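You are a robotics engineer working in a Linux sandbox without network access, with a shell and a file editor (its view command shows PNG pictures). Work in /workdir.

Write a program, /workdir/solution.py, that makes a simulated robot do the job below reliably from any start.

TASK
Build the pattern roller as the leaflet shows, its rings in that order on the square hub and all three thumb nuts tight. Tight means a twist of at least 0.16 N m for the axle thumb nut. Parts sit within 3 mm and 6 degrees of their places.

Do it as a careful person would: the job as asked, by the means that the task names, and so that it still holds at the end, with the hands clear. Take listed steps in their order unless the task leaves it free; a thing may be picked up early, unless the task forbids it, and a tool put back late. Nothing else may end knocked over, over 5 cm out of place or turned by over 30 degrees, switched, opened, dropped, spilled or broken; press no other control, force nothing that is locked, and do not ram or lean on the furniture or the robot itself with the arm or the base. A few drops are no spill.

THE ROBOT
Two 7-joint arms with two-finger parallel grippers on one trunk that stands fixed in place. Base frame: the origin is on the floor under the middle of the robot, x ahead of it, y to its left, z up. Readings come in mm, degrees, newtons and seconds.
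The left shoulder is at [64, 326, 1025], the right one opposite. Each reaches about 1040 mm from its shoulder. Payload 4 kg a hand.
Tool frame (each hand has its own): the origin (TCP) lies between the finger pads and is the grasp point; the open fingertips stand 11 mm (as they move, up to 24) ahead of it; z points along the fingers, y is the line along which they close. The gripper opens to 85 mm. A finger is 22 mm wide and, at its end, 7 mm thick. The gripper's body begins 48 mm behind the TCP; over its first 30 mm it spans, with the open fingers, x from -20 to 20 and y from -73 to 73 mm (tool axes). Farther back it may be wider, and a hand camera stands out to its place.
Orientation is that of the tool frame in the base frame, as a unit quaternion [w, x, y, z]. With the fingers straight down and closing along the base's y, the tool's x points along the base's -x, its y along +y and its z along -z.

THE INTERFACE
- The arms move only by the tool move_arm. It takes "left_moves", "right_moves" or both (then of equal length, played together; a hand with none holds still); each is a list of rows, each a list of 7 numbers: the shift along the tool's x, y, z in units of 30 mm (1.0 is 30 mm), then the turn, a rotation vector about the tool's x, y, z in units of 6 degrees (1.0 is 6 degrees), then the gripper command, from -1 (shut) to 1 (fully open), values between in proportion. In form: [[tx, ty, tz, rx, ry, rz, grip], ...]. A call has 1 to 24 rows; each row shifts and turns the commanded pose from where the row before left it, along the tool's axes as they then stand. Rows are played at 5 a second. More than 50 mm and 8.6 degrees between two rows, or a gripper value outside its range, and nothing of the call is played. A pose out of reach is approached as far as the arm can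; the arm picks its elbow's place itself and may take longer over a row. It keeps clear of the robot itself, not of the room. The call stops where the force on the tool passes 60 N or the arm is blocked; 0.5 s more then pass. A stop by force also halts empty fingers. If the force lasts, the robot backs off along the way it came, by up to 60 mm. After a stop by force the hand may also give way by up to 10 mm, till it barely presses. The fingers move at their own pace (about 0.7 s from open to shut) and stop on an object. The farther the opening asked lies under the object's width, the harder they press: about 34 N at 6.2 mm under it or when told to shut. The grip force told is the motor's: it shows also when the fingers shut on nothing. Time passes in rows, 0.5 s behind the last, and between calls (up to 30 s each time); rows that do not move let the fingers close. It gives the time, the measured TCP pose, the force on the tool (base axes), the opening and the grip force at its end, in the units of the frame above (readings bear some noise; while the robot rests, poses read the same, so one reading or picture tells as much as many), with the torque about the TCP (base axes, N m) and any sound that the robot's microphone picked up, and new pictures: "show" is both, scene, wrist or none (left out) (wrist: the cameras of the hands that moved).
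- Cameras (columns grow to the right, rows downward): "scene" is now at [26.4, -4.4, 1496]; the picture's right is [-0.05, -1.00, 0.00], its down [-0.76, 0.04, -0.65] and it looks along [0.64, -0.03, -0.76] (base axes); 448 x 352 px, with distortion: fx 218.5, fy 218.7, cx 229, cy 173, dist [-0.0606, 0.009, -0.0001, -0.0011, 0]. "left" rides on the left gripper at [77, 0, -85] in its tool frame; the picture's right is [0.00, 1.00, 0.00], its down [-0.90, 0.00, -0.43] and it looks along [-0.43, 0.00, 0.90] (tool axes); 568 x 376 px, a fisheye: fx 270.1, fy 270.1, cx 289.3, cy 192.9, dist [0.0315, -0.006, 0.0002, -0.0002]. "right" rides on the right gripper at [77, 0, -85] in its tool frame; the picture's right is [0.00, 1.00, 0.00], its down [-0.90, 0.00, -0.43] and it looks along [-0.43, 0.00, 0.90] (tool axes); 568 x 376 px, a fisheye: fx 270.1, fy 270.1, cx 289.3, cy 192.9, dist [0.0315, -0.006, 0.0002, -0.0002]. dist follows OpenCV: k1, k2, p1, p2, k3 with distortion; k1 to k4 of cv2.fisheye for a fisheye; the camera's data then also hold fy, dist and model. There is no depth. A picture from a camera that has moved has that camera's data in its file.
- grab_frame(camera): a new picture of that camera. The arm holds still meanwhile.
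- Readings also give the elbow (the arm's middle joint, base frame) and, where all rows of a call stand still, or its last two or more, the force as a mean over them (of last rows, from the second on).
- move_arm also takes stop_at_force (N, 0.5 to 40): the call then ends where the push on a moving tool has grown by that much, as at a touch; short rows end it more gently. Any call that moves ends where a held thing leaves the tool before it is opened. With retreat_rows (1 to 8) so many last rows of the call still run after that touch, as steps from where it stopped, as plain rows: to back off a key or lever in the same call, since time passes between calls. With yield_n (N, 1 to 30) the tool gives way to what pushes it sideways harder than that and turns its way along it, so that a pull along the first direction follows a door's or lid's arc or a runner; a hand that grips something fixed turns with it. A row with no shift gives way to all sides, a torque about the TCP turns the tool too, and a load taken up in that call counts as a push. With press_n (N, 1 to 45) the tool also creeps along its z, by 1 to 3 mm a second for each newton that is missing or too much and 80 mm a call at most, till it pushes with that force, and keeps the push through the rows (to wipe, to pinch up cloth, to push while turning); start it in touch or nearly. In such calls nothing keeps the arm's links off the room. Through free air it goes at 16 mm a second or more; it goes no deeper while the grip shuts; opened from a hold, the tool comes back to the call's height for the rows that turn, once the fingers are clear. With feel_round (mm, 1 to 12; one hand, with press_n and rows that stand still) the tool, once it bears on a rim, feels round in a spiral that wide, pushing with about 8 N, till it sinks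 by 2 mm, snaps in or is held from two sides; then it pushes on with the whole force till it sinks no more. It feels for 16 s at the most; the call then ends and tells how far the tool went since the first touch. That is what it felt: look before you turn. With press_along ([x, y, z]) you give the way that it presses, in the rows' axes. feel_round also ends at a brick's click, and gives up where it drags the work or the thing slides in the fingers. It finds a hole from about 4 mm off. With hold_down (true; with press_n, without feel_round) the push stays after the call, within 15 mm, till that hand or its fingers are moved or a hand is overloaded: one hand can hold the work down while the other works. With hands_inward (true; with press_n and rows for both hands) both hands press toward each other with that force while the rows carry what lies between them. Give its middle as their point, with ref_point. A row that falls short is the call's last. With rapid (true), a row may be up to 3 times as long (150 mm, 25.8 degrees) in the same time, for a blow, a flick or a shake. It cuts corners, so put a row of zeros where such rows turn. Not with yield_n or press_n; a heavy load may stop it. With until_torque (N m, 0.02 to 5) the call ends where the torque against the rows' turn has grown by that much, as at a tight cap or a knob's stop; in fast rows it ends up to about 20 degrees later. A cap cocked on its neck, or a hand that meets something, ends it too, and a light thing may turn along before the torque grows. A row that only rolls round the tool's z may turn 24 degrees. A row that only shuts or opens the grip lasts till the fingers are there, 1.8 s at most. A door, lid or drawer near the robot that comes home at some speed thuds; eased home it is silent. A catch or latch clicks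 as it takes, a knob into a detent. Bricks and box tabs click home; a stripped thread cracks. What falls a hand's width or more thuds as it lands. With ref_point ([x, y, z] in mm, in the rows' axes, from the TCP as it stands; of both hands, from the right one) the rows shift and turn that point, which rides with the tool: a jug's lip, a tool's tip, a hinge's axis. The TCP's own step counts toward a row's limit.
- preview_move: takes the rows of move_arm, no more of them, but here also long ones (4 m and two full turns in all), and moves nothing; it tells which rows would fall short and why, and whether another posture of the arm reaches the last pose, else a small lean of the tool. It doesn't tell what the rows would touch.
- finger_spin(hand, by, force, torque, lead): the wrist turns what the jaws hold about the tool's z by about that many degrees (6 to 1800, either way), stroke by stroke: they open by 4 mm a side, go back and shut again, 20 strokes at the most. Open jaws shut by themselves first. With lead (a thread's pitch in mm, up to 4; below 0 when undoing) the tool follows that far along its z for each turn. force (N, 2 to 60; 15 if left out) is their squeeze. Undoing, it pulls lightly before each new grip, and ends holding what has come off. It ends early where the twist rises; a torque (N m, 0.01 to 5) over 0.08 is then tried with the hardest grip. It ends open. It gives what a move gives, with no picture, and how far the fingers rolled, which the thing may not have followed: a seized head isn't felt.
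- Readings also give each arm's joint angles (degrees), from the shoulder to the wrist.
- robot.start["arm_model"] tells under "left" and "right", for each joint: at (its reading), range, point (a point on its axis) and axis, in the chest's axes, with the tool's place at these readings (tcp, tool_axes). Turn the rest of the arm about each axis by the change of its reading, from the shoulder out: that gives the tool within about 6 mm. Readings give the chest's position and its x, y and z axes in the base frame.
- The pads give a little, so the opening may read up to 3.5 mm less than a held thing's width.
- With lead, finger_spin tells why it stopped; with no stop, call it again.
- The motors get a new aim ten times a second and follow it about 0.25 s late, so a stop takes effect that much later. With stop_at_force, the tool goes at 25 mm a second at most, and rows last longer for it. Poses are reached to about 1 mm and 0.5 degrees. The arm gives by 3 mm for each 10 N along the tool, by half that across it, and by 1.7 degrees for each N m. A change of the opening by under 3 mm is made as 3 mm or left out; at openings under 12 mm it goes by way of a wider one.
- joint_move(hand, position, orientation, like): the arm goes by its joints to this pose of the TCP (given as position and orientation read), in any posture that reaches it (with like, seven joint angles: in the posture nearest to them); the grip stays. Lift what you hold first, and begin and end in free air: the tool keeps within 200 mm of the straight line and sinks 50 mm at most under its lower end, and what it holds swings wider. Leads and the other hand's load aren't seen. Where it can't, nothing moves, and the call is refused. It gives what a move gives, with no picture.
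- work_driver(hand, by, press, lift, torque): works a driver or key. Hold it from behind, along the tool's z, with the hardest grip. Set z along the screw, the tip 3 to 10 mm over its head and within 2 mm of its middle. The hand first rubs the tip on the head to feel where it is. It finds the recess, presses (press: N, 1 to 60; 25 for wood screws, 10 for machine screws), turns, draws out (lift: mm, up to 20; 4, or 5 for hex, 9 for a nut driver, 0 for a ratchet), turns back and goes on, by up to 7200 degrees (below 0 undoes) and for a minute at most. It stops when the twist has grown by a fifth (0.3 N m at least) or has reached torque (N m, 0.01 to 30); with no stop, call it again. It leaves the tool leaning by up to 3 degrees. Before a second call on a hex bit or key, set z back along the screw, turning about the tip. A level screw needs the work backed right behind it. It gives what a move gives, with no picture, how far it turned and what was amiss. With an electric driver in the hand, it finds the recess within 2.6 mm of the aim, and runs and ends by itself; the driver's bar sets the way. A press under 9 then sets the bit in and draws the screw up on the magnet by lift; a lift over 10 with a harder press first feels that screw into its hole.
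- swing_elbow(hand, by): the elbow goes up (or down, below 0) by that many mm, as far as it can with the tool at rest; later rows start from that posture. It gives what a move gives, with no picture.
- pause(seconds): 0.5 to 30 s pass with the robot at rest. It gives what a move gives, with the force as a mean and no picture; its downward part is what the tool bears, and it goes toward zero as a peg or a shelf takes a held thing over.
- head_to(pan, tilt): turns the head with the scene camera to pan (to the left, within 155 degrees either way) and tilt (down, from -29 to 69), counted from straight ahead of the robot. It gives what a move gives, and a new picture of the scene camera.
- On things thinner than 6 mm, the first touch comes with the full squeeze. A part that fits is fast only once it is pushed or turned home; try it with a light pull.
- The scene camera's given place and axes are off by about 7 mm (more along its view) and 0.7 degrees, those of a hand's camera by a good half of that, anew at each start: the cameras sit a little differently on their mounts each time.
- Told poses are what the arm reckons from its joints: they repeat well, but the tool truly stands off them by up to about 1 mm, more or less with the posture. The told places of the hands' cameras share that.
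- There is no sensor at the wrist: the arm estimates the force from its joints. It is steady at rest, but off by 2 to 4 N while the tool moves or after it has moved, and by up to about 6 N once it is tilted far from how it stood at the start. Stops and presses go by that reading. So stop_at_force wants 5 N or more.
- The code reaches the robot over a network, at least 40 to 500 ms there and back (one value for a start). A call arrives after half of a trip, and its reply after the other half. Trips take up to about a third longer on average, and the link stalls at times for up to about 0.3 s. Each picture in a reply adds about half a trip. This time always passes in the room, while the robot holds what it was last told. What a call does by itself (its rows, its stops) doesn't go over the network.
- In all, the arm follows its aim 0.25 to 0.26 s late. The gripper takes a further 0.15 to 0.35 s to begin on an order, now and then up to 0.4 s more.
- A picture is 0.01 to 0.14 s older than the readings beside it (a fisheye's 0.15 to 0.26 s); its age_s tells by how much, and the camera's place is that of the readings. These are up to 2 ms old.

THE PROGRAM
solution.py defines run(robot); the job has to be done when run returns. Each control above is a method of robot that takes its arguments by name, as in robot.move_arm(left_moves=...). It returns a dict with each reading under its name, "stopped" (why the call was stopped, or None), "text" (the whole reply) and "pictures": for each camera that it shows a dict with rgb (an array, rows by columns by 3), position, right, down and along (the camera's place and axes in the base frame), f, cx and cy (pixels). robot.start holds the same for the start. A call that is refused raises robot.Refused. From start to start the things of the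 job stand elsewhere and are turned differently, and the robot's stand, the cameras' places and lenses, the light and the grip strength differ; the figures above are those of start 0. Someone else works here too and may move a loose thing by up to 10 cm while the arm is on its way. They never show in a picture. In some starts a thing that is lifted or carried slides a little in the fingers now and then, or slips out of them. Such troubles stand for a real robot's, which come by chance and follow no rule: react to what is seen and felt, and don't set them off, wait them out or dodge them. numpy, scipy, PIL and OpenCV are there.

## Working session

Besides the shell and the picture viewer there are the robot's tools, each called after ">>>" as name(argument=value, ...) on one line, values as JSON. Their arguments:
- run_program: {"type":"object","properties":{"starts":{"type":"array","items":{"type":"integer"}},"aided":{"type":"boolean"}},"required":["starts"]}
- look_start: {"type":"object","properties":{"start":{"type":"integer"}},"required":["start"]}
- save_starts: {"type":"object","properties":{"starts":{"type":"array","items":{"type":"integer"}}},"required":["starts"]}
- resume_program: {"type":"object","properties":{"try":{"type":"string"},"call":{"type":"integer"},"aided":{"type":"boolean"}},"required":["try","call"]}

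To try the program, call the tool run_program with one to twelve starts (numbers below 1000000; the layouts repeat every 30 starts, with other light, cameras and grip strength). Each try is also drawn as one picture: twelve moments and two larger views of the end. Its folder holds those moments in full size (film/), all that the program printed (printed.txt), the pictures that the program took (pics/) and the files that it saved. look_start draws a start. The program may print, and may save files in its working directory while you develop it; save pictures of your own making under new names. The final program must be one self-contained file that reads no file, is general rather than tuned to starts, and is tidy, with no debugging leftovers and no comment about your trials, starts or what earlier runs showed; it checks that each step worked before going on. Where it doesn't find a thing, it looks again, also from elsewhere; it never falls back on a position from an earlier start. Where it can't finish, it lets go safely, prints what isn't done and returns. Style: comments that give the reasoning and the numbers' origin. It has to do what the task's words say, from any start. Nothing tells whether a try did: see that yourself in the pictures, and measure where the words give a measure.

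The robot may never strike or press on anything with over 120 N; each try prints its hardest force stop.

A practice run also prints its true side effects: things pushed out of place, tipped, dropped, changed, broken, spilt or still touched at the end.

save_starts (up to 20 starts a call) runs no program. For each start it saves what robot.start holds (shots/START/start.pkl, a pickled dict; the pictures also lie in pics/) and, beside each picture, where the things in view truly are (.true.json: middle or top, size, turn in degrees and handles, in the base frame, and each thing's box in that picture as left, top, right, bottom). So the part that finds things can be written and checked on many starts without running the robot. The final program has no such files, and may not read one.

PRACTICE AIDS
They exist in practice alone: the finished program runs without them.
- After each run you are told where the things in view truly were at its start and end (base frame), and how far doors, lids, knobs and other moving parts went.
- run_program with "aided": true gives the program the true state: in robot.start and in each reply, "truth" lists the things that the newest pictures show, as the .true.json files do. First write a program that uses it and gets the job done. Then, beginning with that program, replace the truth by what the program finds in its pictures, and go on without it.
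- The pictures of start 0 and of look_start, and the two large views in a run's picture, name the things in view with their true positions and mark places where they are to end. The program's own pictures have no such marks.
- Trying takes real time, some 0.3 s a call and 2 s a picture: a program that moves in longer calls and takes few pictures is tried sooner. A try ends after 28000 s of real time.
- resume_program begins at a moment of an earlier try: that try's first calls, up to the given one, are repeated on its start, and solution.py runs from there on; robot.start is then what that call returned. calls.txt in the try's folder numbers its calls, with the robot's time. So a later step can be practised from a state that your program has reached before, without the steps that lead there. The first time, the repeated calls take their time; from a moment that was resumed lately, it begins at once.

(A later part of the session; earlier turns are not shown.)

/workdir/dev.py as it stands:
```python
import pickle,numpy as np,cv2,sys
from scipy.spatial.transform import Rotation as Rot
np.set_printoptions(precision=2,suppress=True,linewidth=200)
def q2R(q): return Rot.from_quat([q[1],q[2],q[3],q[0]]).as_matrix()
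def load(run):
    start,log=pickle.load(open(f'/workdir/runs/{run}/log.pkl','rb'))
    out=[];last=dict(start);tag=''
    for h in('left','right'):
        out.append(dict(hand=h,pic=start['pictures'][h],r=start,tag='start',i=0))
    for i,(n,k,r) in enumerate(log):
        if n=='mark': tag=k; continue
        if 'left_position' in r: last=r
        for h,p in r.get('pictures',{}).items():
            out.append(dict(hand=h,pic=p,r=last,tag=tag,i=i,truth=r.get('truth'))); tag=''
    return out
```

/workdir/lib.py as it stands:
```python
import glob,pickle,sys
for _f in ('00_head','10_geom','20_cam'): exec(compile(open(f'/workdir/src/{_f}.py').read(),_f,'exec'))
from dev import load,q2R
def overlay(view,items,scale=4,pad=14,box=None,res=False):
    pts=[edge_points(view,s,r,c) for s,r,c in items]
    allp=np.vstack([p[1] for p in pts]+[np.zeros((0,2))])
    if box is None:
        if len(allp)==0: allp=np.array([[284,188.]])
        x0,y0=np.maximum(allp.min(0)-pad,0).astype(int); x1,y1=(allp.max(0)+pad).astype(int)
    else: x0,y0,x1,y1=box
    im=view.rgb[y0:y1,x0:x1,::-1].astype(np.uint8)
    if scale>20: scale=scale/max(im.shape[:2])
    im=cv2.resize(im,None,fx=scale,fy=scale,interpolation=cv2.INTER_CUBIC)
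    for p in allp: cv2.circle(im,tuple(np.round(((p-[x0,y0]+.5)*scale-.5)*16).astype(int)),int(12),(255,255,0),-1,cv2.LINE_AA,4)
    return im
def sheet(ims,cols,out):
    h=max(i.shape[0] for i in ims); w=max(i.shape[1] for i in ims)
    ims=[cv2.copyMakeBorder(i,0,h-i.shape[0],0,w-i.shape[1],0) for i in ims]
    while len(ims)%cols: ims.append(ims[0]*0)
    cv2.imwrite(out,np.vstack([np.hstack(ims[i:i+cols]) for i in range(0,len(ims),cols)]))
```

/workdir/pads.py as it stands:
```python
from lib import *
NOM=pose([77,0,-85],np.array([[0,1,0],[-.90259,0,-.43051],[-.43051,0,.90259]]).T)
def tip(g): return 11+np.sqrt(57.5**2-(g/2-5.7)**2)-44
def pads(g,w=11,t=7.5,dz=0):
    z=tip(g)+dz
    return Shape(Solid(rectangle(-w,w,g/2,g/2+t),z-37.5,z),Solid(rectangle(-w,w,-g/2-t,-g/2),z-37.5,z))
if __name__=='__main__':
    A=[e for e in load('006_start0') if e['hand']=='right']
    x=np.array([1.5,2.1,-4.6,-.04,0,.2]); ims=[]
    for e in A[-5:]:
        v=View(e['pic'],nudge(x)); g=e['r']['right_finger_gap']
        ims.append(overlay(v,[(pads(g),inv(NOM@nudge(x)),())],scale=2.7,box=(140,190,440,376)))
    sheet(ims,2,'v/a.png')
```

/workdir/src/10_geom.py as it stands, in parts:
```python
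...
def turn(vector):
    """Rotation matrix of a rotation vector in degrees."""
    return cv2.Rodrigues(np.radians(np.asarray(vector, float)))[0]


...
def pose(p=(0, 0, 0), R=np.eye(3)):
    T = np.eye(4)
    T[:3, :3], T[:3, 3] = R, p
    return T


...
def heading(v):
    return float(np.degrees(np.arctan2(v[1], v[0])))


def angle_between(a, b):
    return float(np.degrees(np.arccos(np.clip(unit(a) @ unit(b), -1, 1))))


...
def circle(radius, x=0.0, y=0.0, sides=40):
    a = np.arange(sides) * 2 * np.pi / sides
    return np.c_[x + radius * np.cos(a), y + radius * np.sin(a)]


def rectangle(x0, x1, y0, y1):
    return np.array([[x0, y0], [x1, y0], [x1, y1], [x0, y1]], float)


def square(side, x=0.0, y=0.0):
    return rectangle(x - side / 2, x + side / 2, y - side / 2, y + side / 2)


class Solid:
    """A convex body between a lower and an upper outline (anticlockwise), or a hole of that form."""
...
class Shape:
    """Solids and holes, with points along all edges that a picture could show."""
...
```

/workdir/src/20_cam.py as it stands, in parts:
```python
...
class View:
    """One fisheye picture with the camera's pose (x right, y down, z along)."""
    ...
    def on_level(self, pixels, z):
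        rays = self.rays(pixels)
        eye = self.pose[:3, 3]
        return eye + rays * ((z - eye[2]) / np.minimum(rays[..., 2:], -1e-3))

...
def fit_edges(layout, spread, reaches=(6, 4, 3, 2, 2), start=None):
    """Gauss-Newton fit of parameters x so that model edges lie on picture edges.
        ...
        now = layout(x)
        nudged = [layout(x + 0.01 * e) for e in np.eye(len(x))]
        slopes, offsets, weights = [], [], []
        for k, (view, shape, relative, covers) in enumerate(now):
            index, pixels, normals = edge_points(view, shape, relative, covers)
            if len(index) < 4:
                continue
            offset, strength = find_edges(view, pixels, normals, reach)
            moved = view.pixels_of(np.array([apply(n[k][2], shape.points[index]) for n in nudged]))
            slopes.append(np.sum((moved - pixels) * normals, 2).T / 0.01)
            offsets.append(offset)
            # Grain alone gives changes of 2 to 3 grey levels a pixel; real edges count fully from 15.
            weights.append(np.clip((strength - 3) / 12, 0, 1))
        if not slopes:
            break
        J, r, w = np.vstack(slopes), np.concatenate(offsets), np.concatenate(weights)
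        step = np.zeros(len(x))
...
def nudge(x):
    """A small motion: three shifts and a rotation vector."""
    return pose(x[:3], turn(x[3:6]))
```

View /workdir/v/a.png

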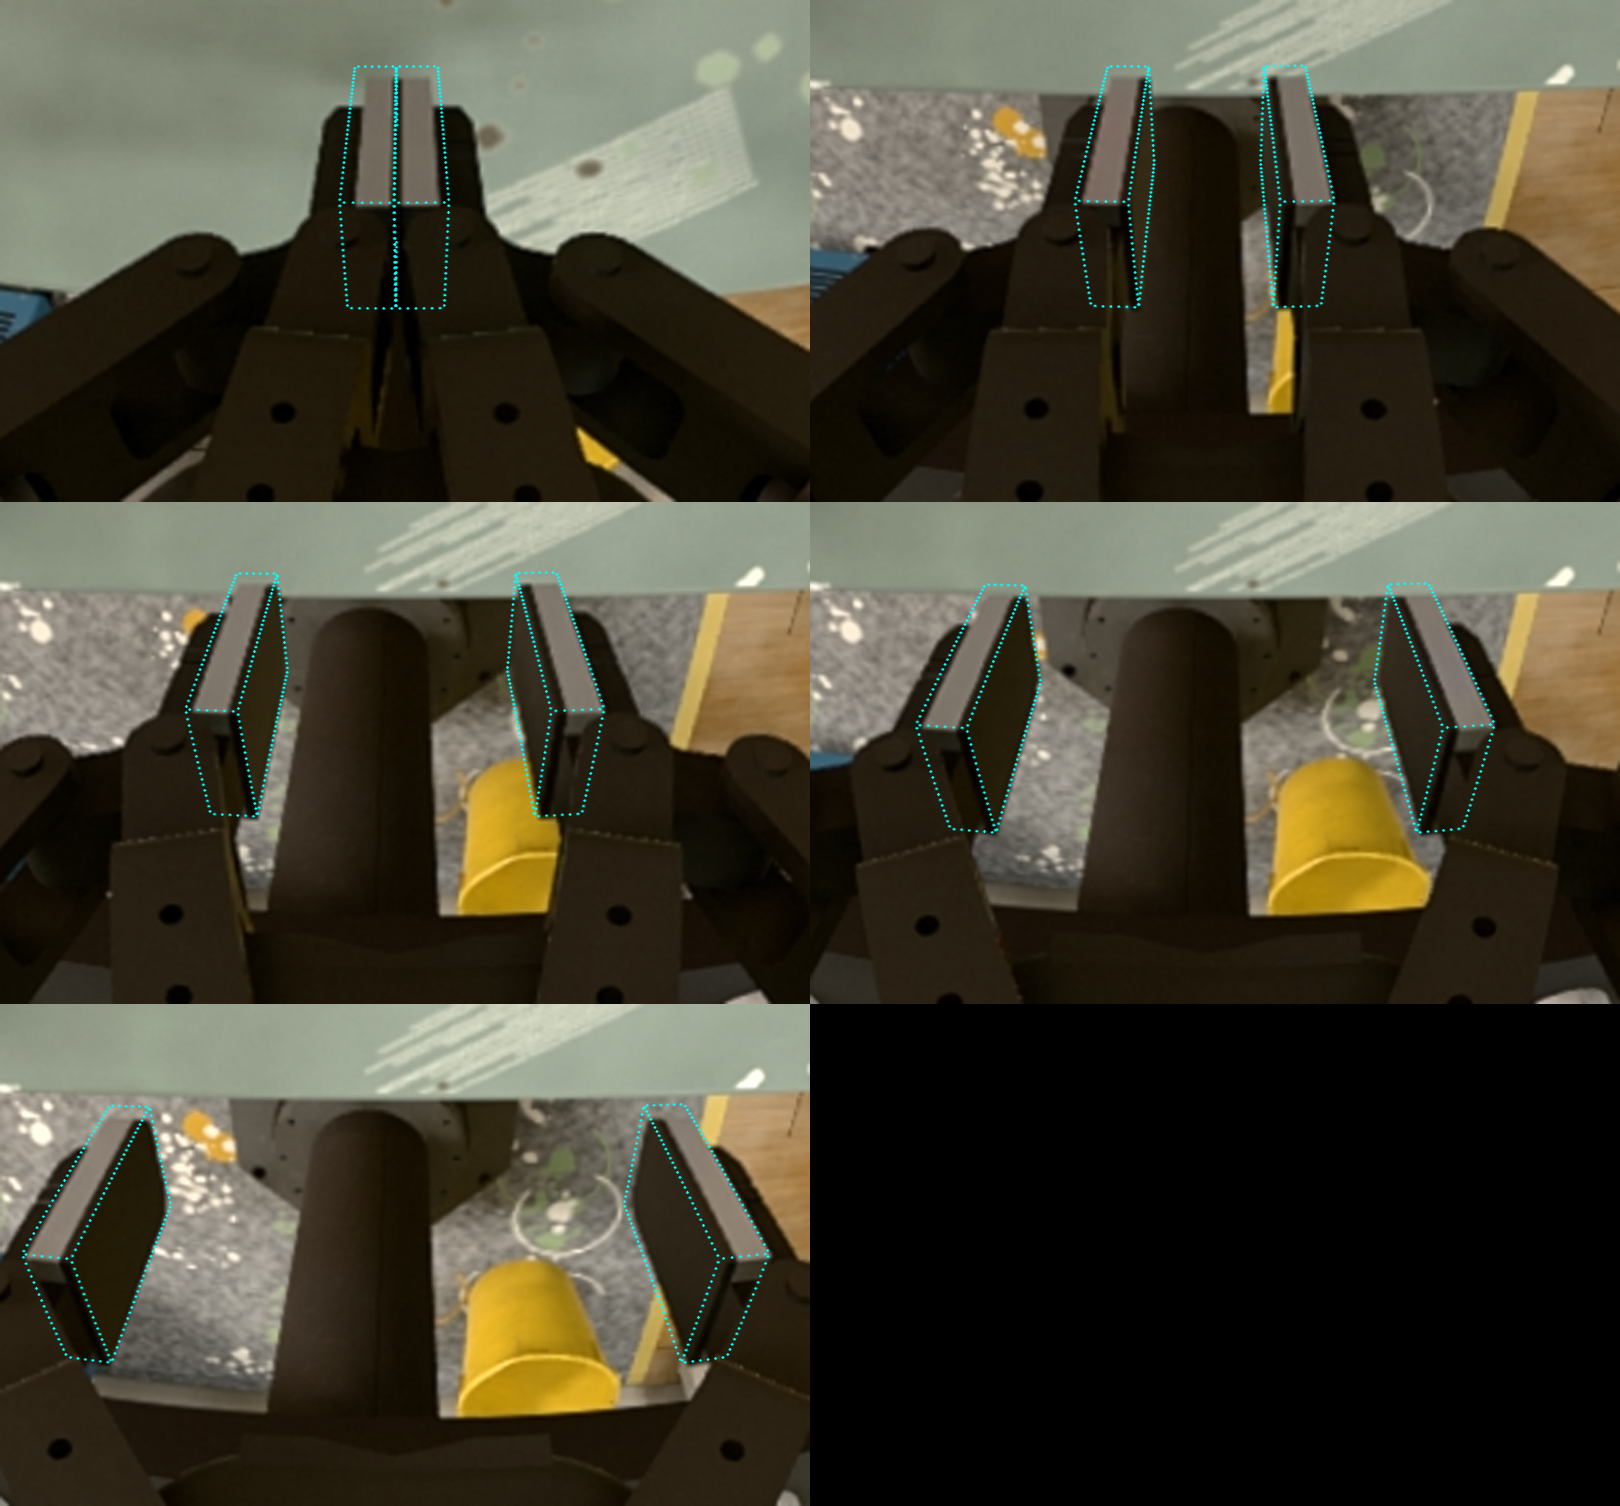

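```bash
cd /workdir; sed -i 's/apply(n\[k\]\[2\], shape.points\[index\])/apply(n[k][2], n[k][1].points[index])/' src/20_cam.py; cat > dims.py <<'E'
from lib import *
from pads import pads,NOM
import os
from scipy.spatial import ConvexHull
import json
def views_from(run,nums,hand,x):
    out=[]
    for n in nums:
        f=f'/workdir/runs/{run}/pics/{n:03d}_{hand}'
        c=json.load(open(f+'.json')); c['rgb']=cv2.imread(f+'.png')[...,::-1]
        out.append(View(c,nudge(x)))
    return out
XR=np.array([1.5,2.1,-4.6,-.04,0,.2]); XL=np.array([0.27,.14,6.0,.22,-.43,.09])
S=lambda *a: Shape(*a,spacing=1.1137)
def fitdims(make,d0,sd,T0,views,psd=(3,3,.3,.01,.01,5),reaches=(8,6,4,3,2,2,2),out=None,jit=(.4,.4,.4,.04,.04,.04)):
    d0=np.array(d0,float); n=len(d0); cache={}
    cov=[(pads(85),inv(NOM@nudge(XR)))]
    def layout(x):
        key=tuple(x[:n])
        if key not in cache: cache[key]=make(*(d0+x[:n]))
        T=T0@nudge(x[n:n+6])
        return [(v,cache[key],inv(v.pose@nudge(x[n+6+6*k:]))@T,cov) for k,v in enumerate(views)]
    x,C=fit_edges(layout,np.r_[sd,psd,list(jit)*len(views)],reaches)
    T=T0@nudge(x[n:n+6])
    print('dims',d0+x[:n],'+-',np.sqrt(np.diag(C))[:n],'\n  pos',T[:3,3],'yaw',round(heading(T[:3,0]),1),'tilt',round(angle_between(T[:3,2],EZ),1))
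    return [overlay(v,[(s,r,c)],scale=400) for v,s,r,c in layout(x)]
def base_outline(ab,L,rA,rB,rT,ex=0,ey=0):
    # T at origin, axles at x=L ; A at +y
    cs=[((0,0),rT),((L,-ab/2),rB),((L,ab/2),rA)]
    def normal(i,j):
        (p,r),(q,s)=cs[i],cs[j]; d=np.subtract(q,p); return np.arctan2(d[1],d[0])-np.arccos((r-s)/np.hypot(*d))
    pts=[]
    for i in range(3):
        a0=normal((i-1)%3,i); a1=normal(i,(i+1)%3); a1=a0+(a1-a0)%(2*np.pi)
        a=np.linspace(a0,a1,12); pts+=list(np.array(cs[i][0])+cs[i][1]*np.c_[np.cos(a),np.sin(a)])
    return np.array(pts)
if __name__=='__main__':
    V=views_from('005_start0',[12,17,22,29],'right',XR)
    A=[e for e in load('006_start0') if e['hand']=='right' and e['tag']=='cal']
    V+=[View(A[k]['pic'],nudge(XR)) for k in(0,3,4,5)]
    for px,z in (((244/2.6+150,213/2.6+50),867),((192/2.6+150,460/2.6+50),867),((497/2.6+150,397/2.6+50),867)):
        print(V[0].on_level(np.array([px]),z))
    def make(ab,L,ab2,L2,r,rT,th,rs,rt,sq,h1,h2,hT):
        so=[Solid(base_outline(ab2,L2,r,r,rT),0,th),Solid(square(sq),th,hT)]
        for (x,y),h in (((0,0),hT),((L,ab/2),h1),((L,-ab/2),h1)):
            if x: so.append(Solid(circle(rs,x,y,24),th,h))
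            so.append(Solid(circle(rt,x,y,24),h,h2-1.5))
            so.append(Solid(circle(rt,x,y,24),h2-1.5,h2,upper=circle(rt-1,x,y,24)))
        return S(*so)
    t=V[0].on_level(np.array([(497/2.6+150,397/2.6+50)]),867)[0]
    ims=fitdims(make,[64,70,64,70,20,20,5,4,3.5,12,105,127,105],[2]*13,pose([t[0],t[1],740],turn([0,0,100])),V)
    sheet(ims,4,'v/a.png')
E
time python3 dims.py
```

```text
[[740.75  -5.35 867.  ]]
[[684.08 -15.38 867.  ]]
[[723.33 -74.17 867.  ]]Traceback (most recent call last):
  File "/workdir/dims.py", line 51, in <module>
    ims=fitdims(make,[64,70,64,70,20,20,5,4,3.5,12,105,127,105],[2]*13,pose([t[0],t[1],740],turn([0,0,100])),V)
  File "/workdir/dims.py", line 23, in fitdims
    x,C=fit_edges(layout,np.r_[sd,psd,list(jit)*len(views)],reaches)
        ~~~~~~~~~^^^^^^^^^^^^^^^^^^^^^^^^^^^^^^^^^^^^^^^^^^^^^^^^^^^
  File "20_cam", line 115, in fit_edges
IndexError: index 7066 is out of bounds for axis 0 with size 7066

real	0m3.792s
user	0m6.966s
sys	0m0.120s
```

View /workdir/v/a.png

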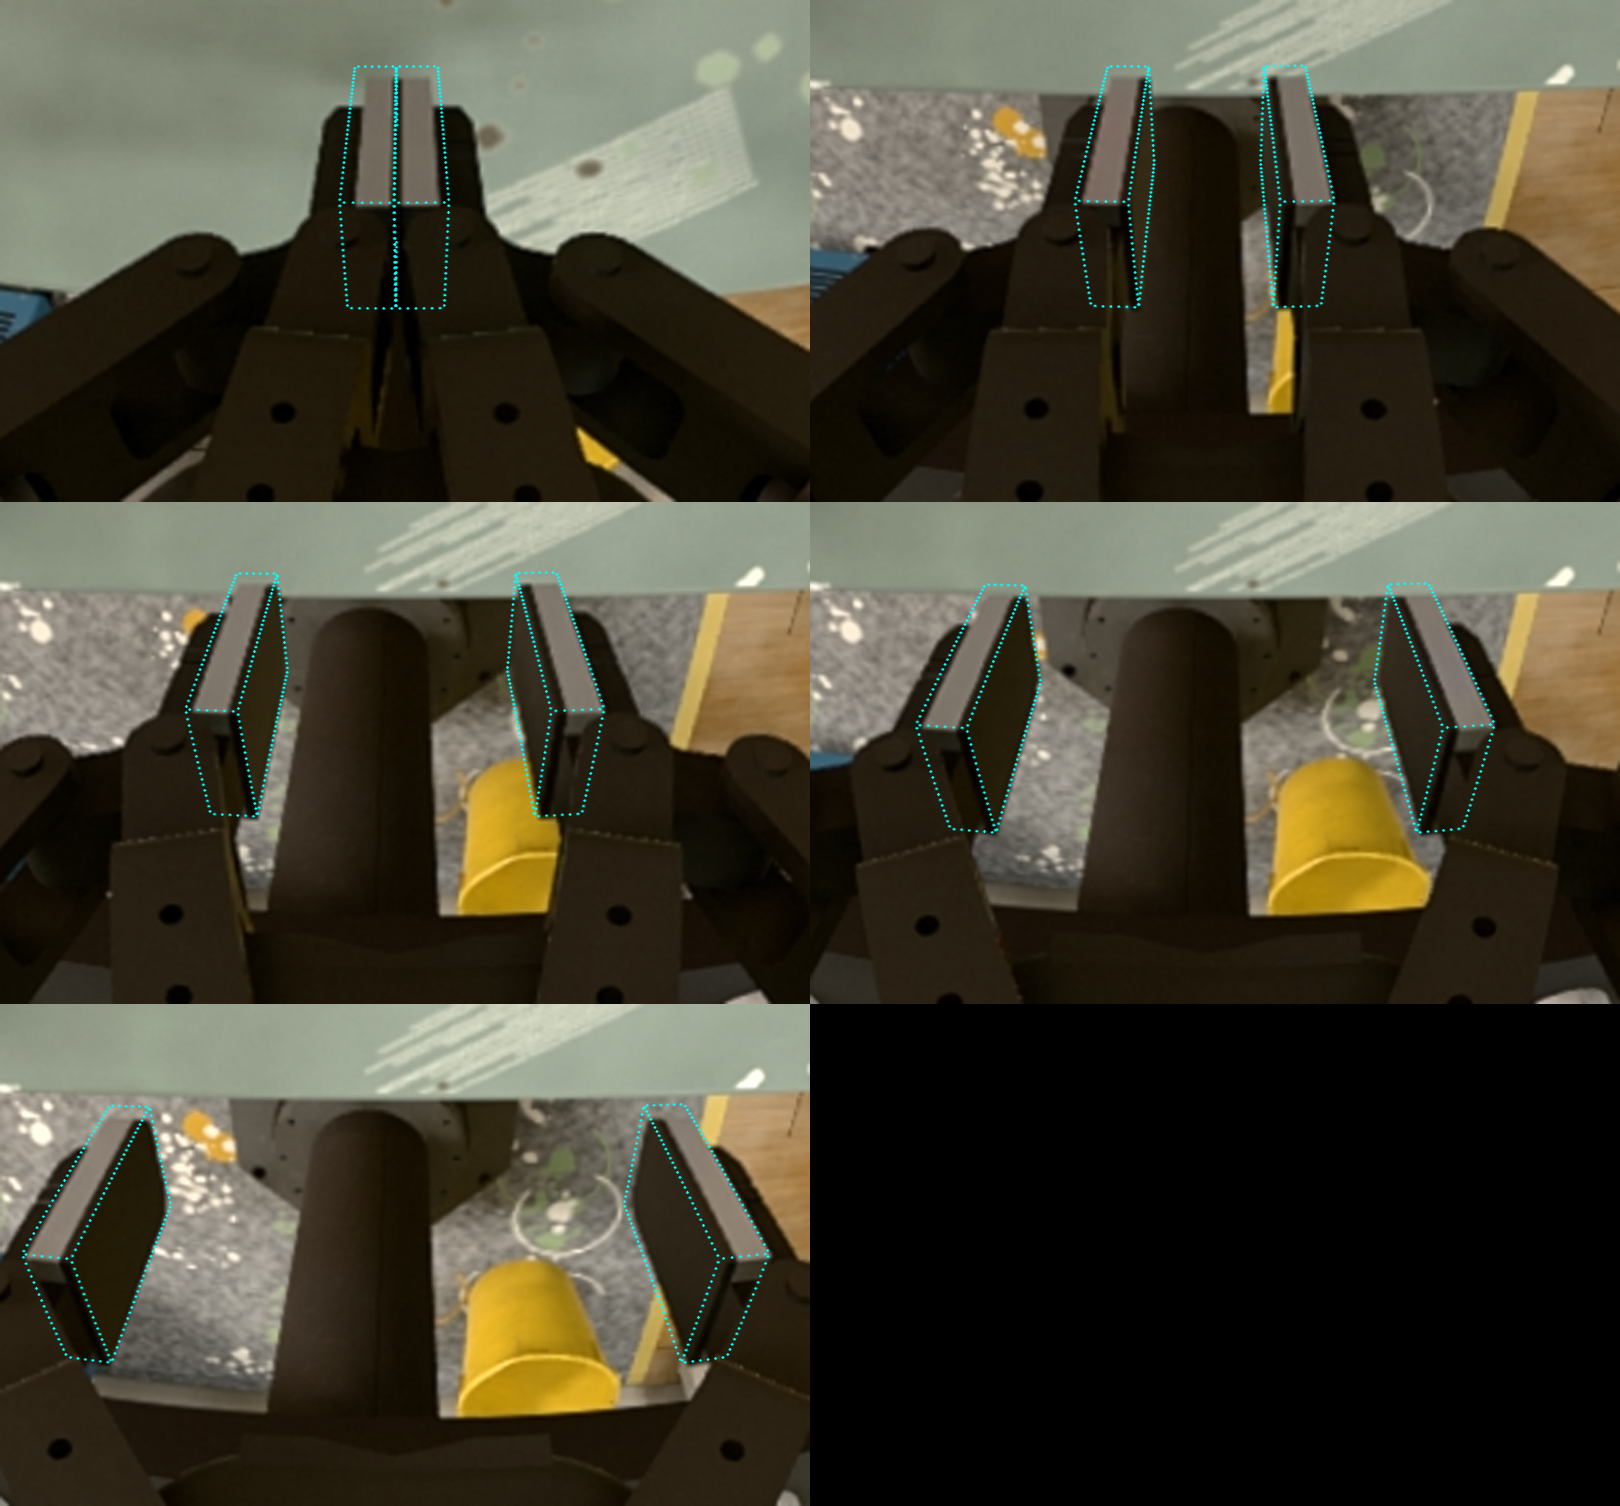

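```bash
cd /workdir; python3 - <<'E'
s=open('dims.py').read()
s=s.replace("""        if key not in cache: cache[key]=make(*(d0+x[:n]))
""","""        if key not in cache:
            sh=make(*(d0+x[:n])); b=cache.get('base')
            if b is not None and abs(np.abs(np.array(key)-b).sum()-0.01)<1e-6:
                from scipy.spatial import cKDTree
                B=cache[b]; f=lambda s:np.c_[s.points,5*s.tangents,5*s.n1,5*s.n2]
                sh.points=sh.points[cKDTree(f(sh)).query(f(B))[1]]
            else: cache['base']=key
            cache[key]=sh
""").replace("[64,70,64,70,20,20,5,4,3.5,12,105,127,105]","[59,61,59,61,20,20,5,4,3.5,12,105,127,105]").replace("turn([0,0,100])","turn([0,0,100.5])")
open('dims.py','w').write(s)
E
time python3 dims.py
```

```text
[[740.75  -5.35 867.  ]]
[[684.08 -15.38 867.  ]]
[[723.33 -74.17 867.  ]]
dims [ 58.67  65.72  59.08  65.95  23.69  23.94   0.35   4.88   4.01  11.55 101.39 124.31  99.16] +- [0.09 0.08 0.39 0.15 0.16 0.06 0.   0.02 0.03 0.05 0.25 0.15 0.23] 
  pos [724.38 -73.77 741.16] yaw 100.3 tilt 0.0
real	0m13.809s
user	0m25.228s
sys	0m0.252s
```

View /workdir/v/a.png

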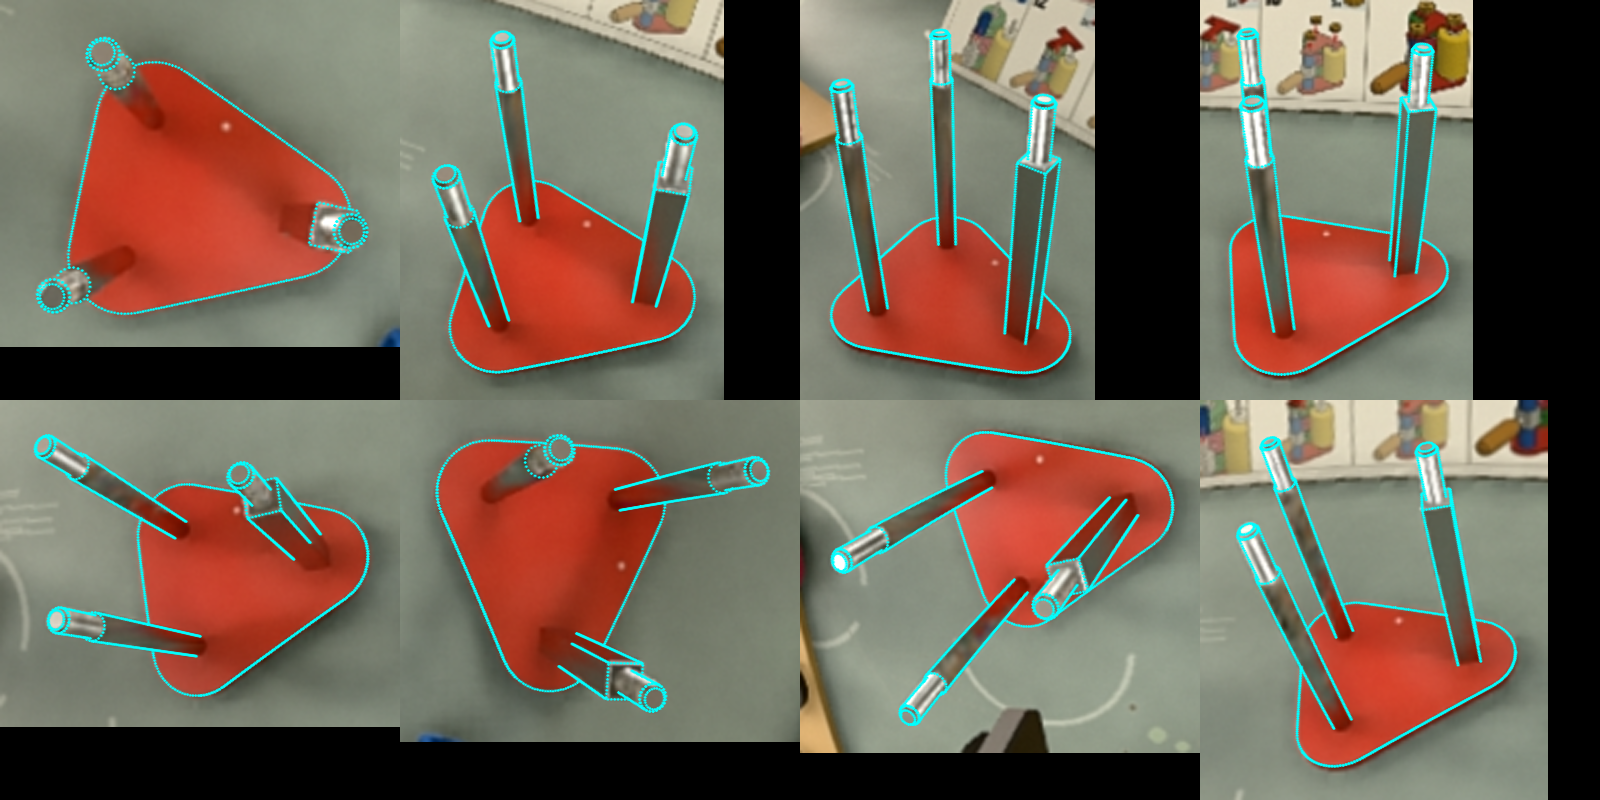

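```bash
cd /workdir; export OMP_NUM_THREADS=1 OPENBLAS_NUM_THREADS=1; cat > dims2.py <<'E'
from dims import *
V=views_from('005_start0',[12,17,22,29],'right',XR)
def make(ab,L,r,th,rs,rt,sq,h1,h2,hT):
    so=[Solid(base_outline(ab,L,r,r,r),0,th),Solid(square(sq),th,hT)]
    for (x,y),h in (((0,0),hT),((L,ab/2),h1),((L,-ab/2),h1)):
        if x: so.append(Solid(circle(rs,x,y,24),th,h))
        so.append(Solid(circle(rt,x,y,24),h,h2-1.5))
        so.append(Solid(circle(rt,x,y,24),h2-1.5,h2,upper=circle(rt-1,x,y,24)))
    return S(*so)
ims=fitdims(make,[58.6,65.7,23.7,4,4.9,4,11.6,103,126,101],[1,1,1,.1,1,1,1,1,1,1],pose([724.4,-73.8,740],turn([0,0,100.3])),V,reaches=(2,2,2,1.5,1.5))
R=lambda ns: views_from('005_start0',ns,'right',XR)
def ring(r,h,rh): return S(Solid(circle(r),0,h),Solid(circle(rh),0,h,hole=True))
print('tie'); ims+=fitdims(ring,[12.5,35,9],[1,.01,1],pose([669,-396,748]),R([55,48]))
print('nut'); ims+=fitdims(ring,[13.5,14,4],[1,.01,1],pose([569,-193,748]),R([62,67]))
def plate(ab,L,wb,lb,ws,e,rh):
    return S(Solid(rectangle(L-wb/2,L+wb/2,-lb/2,lb/2),0,6),Solid(rectangle(-e,L-wb/2,-ws/2,ws/2),0,6),*[Solid(circle(rh,x,y,24),0,6,hole=True) for x,y in((0,0),(L,ab/2),(L,-ab/2))])
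print('plate'); ims+=fitdims(plate,[58.6,65.7,27,88,27,13.5,4.5],[1]*7,pose([751-33,-254+2.9,756],turn([0,0,-5])),R([36,48,67]))
def handle(b,hole,x1,rg,x2,rn):
    X=pose([0,0,15],turn([0,90,0]))
    return S(Solid(square(b),0,30),Solid(square(hole),0,30,hole=True),Solid(circle(rn,sides=24),b/2,x1,place=X),Solid(circle(rg-3.5),x1,x1+12,upper=circle(rg),place=X),Solid(circle(rg),x1+12,x2-10,place=X),Solid(circle(rg),x2-10,x2,upper=circle(rg-6),place=X))
print('handle'); ims+=fitdims(handle,[24,12.5,30,14.5,119,4],[1,1,2,1,2,1],pose([758-53.3,-343+4.6,748],turn([0,0,-5])),R([43,48,55,36]))
sheet(ims,4,'v/a.png')
E
time python3 dims2.py
```

```text
dims [ 58.21  65.23  23.78   4.04   4.82   3.91  11.46 103.75 126.95 101.92] +- [0.13 0.1  0.06 0.09 0.04 0.05 0.07 0.3  0.19 0.3 ] 
  pos [723.45 -74.03 739.95] yaw 100.3 tilt 0.0
tie
dims [13.01 35.    8.41] +- [0.08 0.01 0.07] 
  pos [ 667.47 -395.87  747.93] yaw 0.1 tilt 0.0
nut
dims [13.61 14.    4.08] +- [0.11 0.01 0.07] 
  pos [ 568.   -193.06  747.98] yaw -0.0 tilt 0.0
plate
dims [58.02 65.03 27.54 87.69 27.68 13.97  4.69] +- [0.26 0.23 0.12 0.23 0.11 0.23 0.08] 
  pos [ 717.69 -251.38  755.91] yaw -4.7 tilt 0.0
handle
dims [ 26.22  12.48  32.96  14.61 117.78   2.89] +- [0.09 0.12 0.12 0.05 0.31 0.11] 
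  pos [ 704.65 -337.75  748.08] yaw -4.8 tilt 0.0
real	0m13.199s
user	0m13.031s
sys	0m0.152s
```

View /workdir/v/a.png

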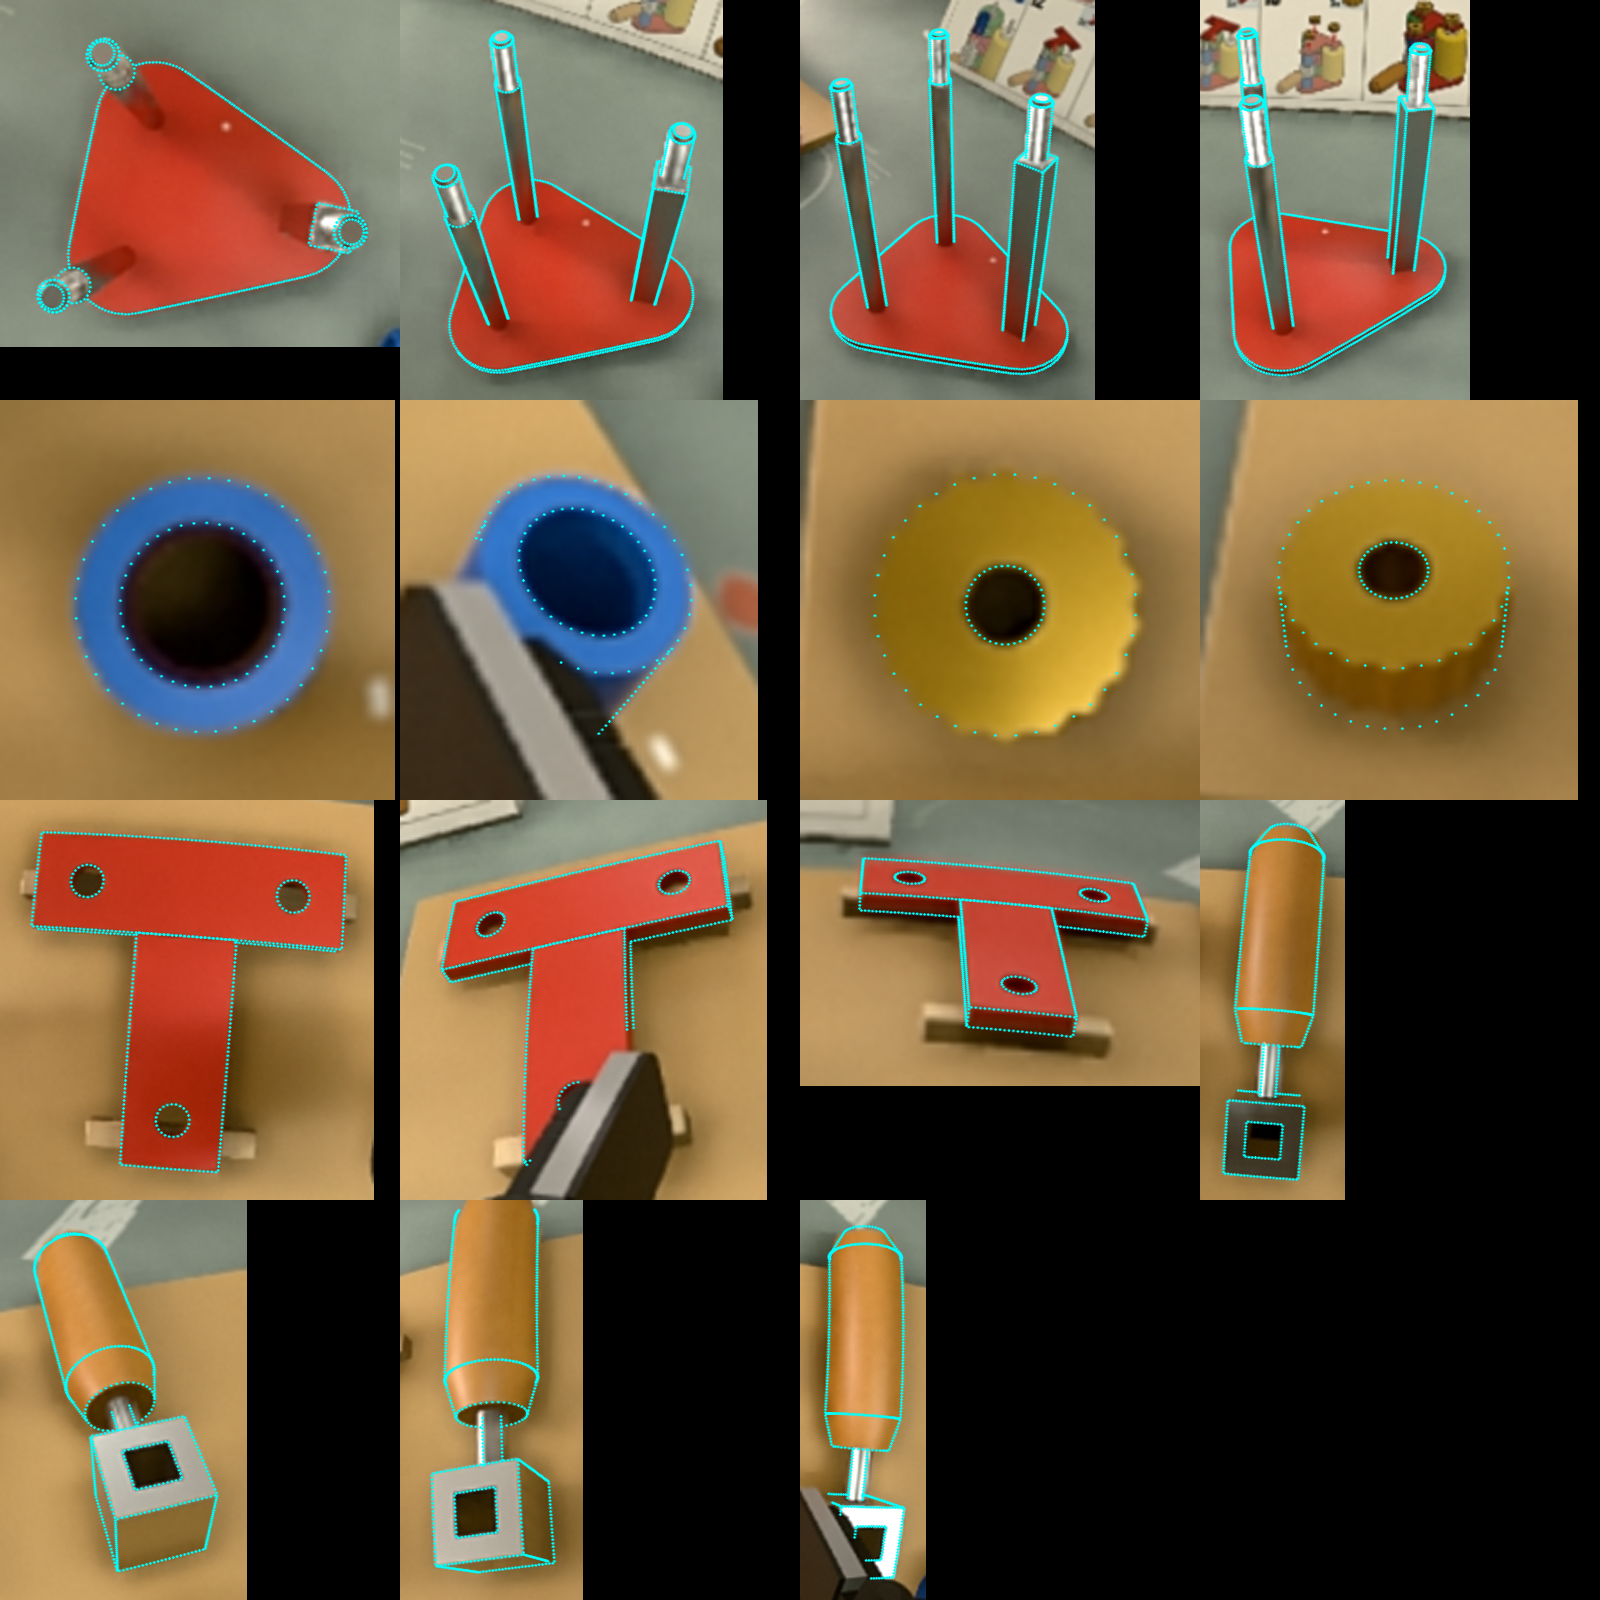

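```bash
cd /workdir; export OMP_NUM_THREADS=1 OPENBLAS_NUM_THREADS=1; cat > dims3.py <<'E'
from dims import *
R=lambda ns: views_from('006_start0',ns,'left',XL)
ims=[]
def ring(r,h,s): return S(Solid(circle(r),0,h),Solid(square(s),0,h,hole=True))
print('leaf'); ims+=fitdims(ring,[27.5,24,20],[1,.01,1],pose([565,372,748],turn([0,0,-5])),R([12,8]))
print('flower'); ims+=fitdims(ring,[27.5,28,20],[1,.01,1],pose([710,155,748],turn([0,0,-132])),R([15,18]))
print('spacer'); ims+=fitdims(ring,[22,8,20],[1,.01,1],pose([622,178,748],turn([0,0,-10])),R([14,11]))
def bush(r,h,r2,h2,rh): return S(Solid(circle(r),0,h),Solid(circle(r2),h,h2),Solid(circle(rh),0,h2,hole=True))
print('bush'); ims+=fitdims(bush,[14,8,8.5,21,5.3],[1,1,1,.01,1],pose([606,339,748]),R([8,12]))
print('bush2'); ims+=fitdims(bush,[14,8,8.5,21,5.3],[1,1,1,.01,1],pose([552,199,771],turn([180,0,0])),R([10,11]))
def hub(r,h,s,h2,rh): return S(Solid(circle(r),0,h),Solid(square(s),h,h2),Solid(circle(rh),0,h2,hole=True))
print('hub'); ims+=fitdims(hub,[18,4,19.5,100,5.3],[1,1,1,.01,1],pose([718,286,748],turn([0,0,-128])),R([17,18,20]))
def foam(r,h,c,rh): return S(Solid(circle(r-c),0,c,upper=circle(r)),Solid(circle(r),c,h-c),Solid(circle(r),h-c,h,upper=circle(r-c)),Solid(circle(rh),0,h,hole=True))
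Rf=turn([0,12,0]);print('foam'); ims+=fitdims(foam,[27,84,3,9],[1,.01,1,1],pose(np.array([823,371,787])-Rf[:,2]*42,Rf),R([20,18,17]),psd=(3,3,1,3,3,1))
sheet(ims,4,'v/a.png')
E
time python3 dims3.py
```

```text
leaf
dims [28.73 24.   20.6 ] +- [0.09 0.01 0.12] 
  pos [564.42 371.24 748.15] yaw -4.8 tilt 0.0
flower
dims [28.71 28.   20.44] +- [0.08 0.01 0.13] 
  pos [710.06 153.7  748.03] yaw -132.4 tilt 0.0
spacer
dims [22.07  8.   20.19] +- [0.07 0.01 0.21] 
  pos [621.76 177.61 748.17] yaw -11.0 tilt 0.0
bush
dims [14.29  7.7   9.19 21.    5.02] +- [0.08 0.42 0.1  0.01 0.09] 
  pos [606.29 337.17 747.82] yaw -0.1 tilt 0.0
bush2
dims [14.37  7.54  8.5  21.    5.  ] +- [0.06 0.63 1.   0.01 0.07] 
  pos [552.16 198.69 771.04] yaw 0.1 tilt 180.0
hub
dims [ 19.11   3.84  20.19 100.     5.23] +- [0.12 0.41 0.09 0.01 0.08] 
  pos [718.04 284.84 748.08] yaw -127.9 tilt 0.0
foam
dims [27.81 84.    4.85  9.07] +- [0.09 0.01 0.14 0.1 ] 
  pos [814.54 370.74 745.8 ] yaw -0.1 tilt 11.5
real	0m6.724s
user	0m6.636s
sys	0m0.064s
```

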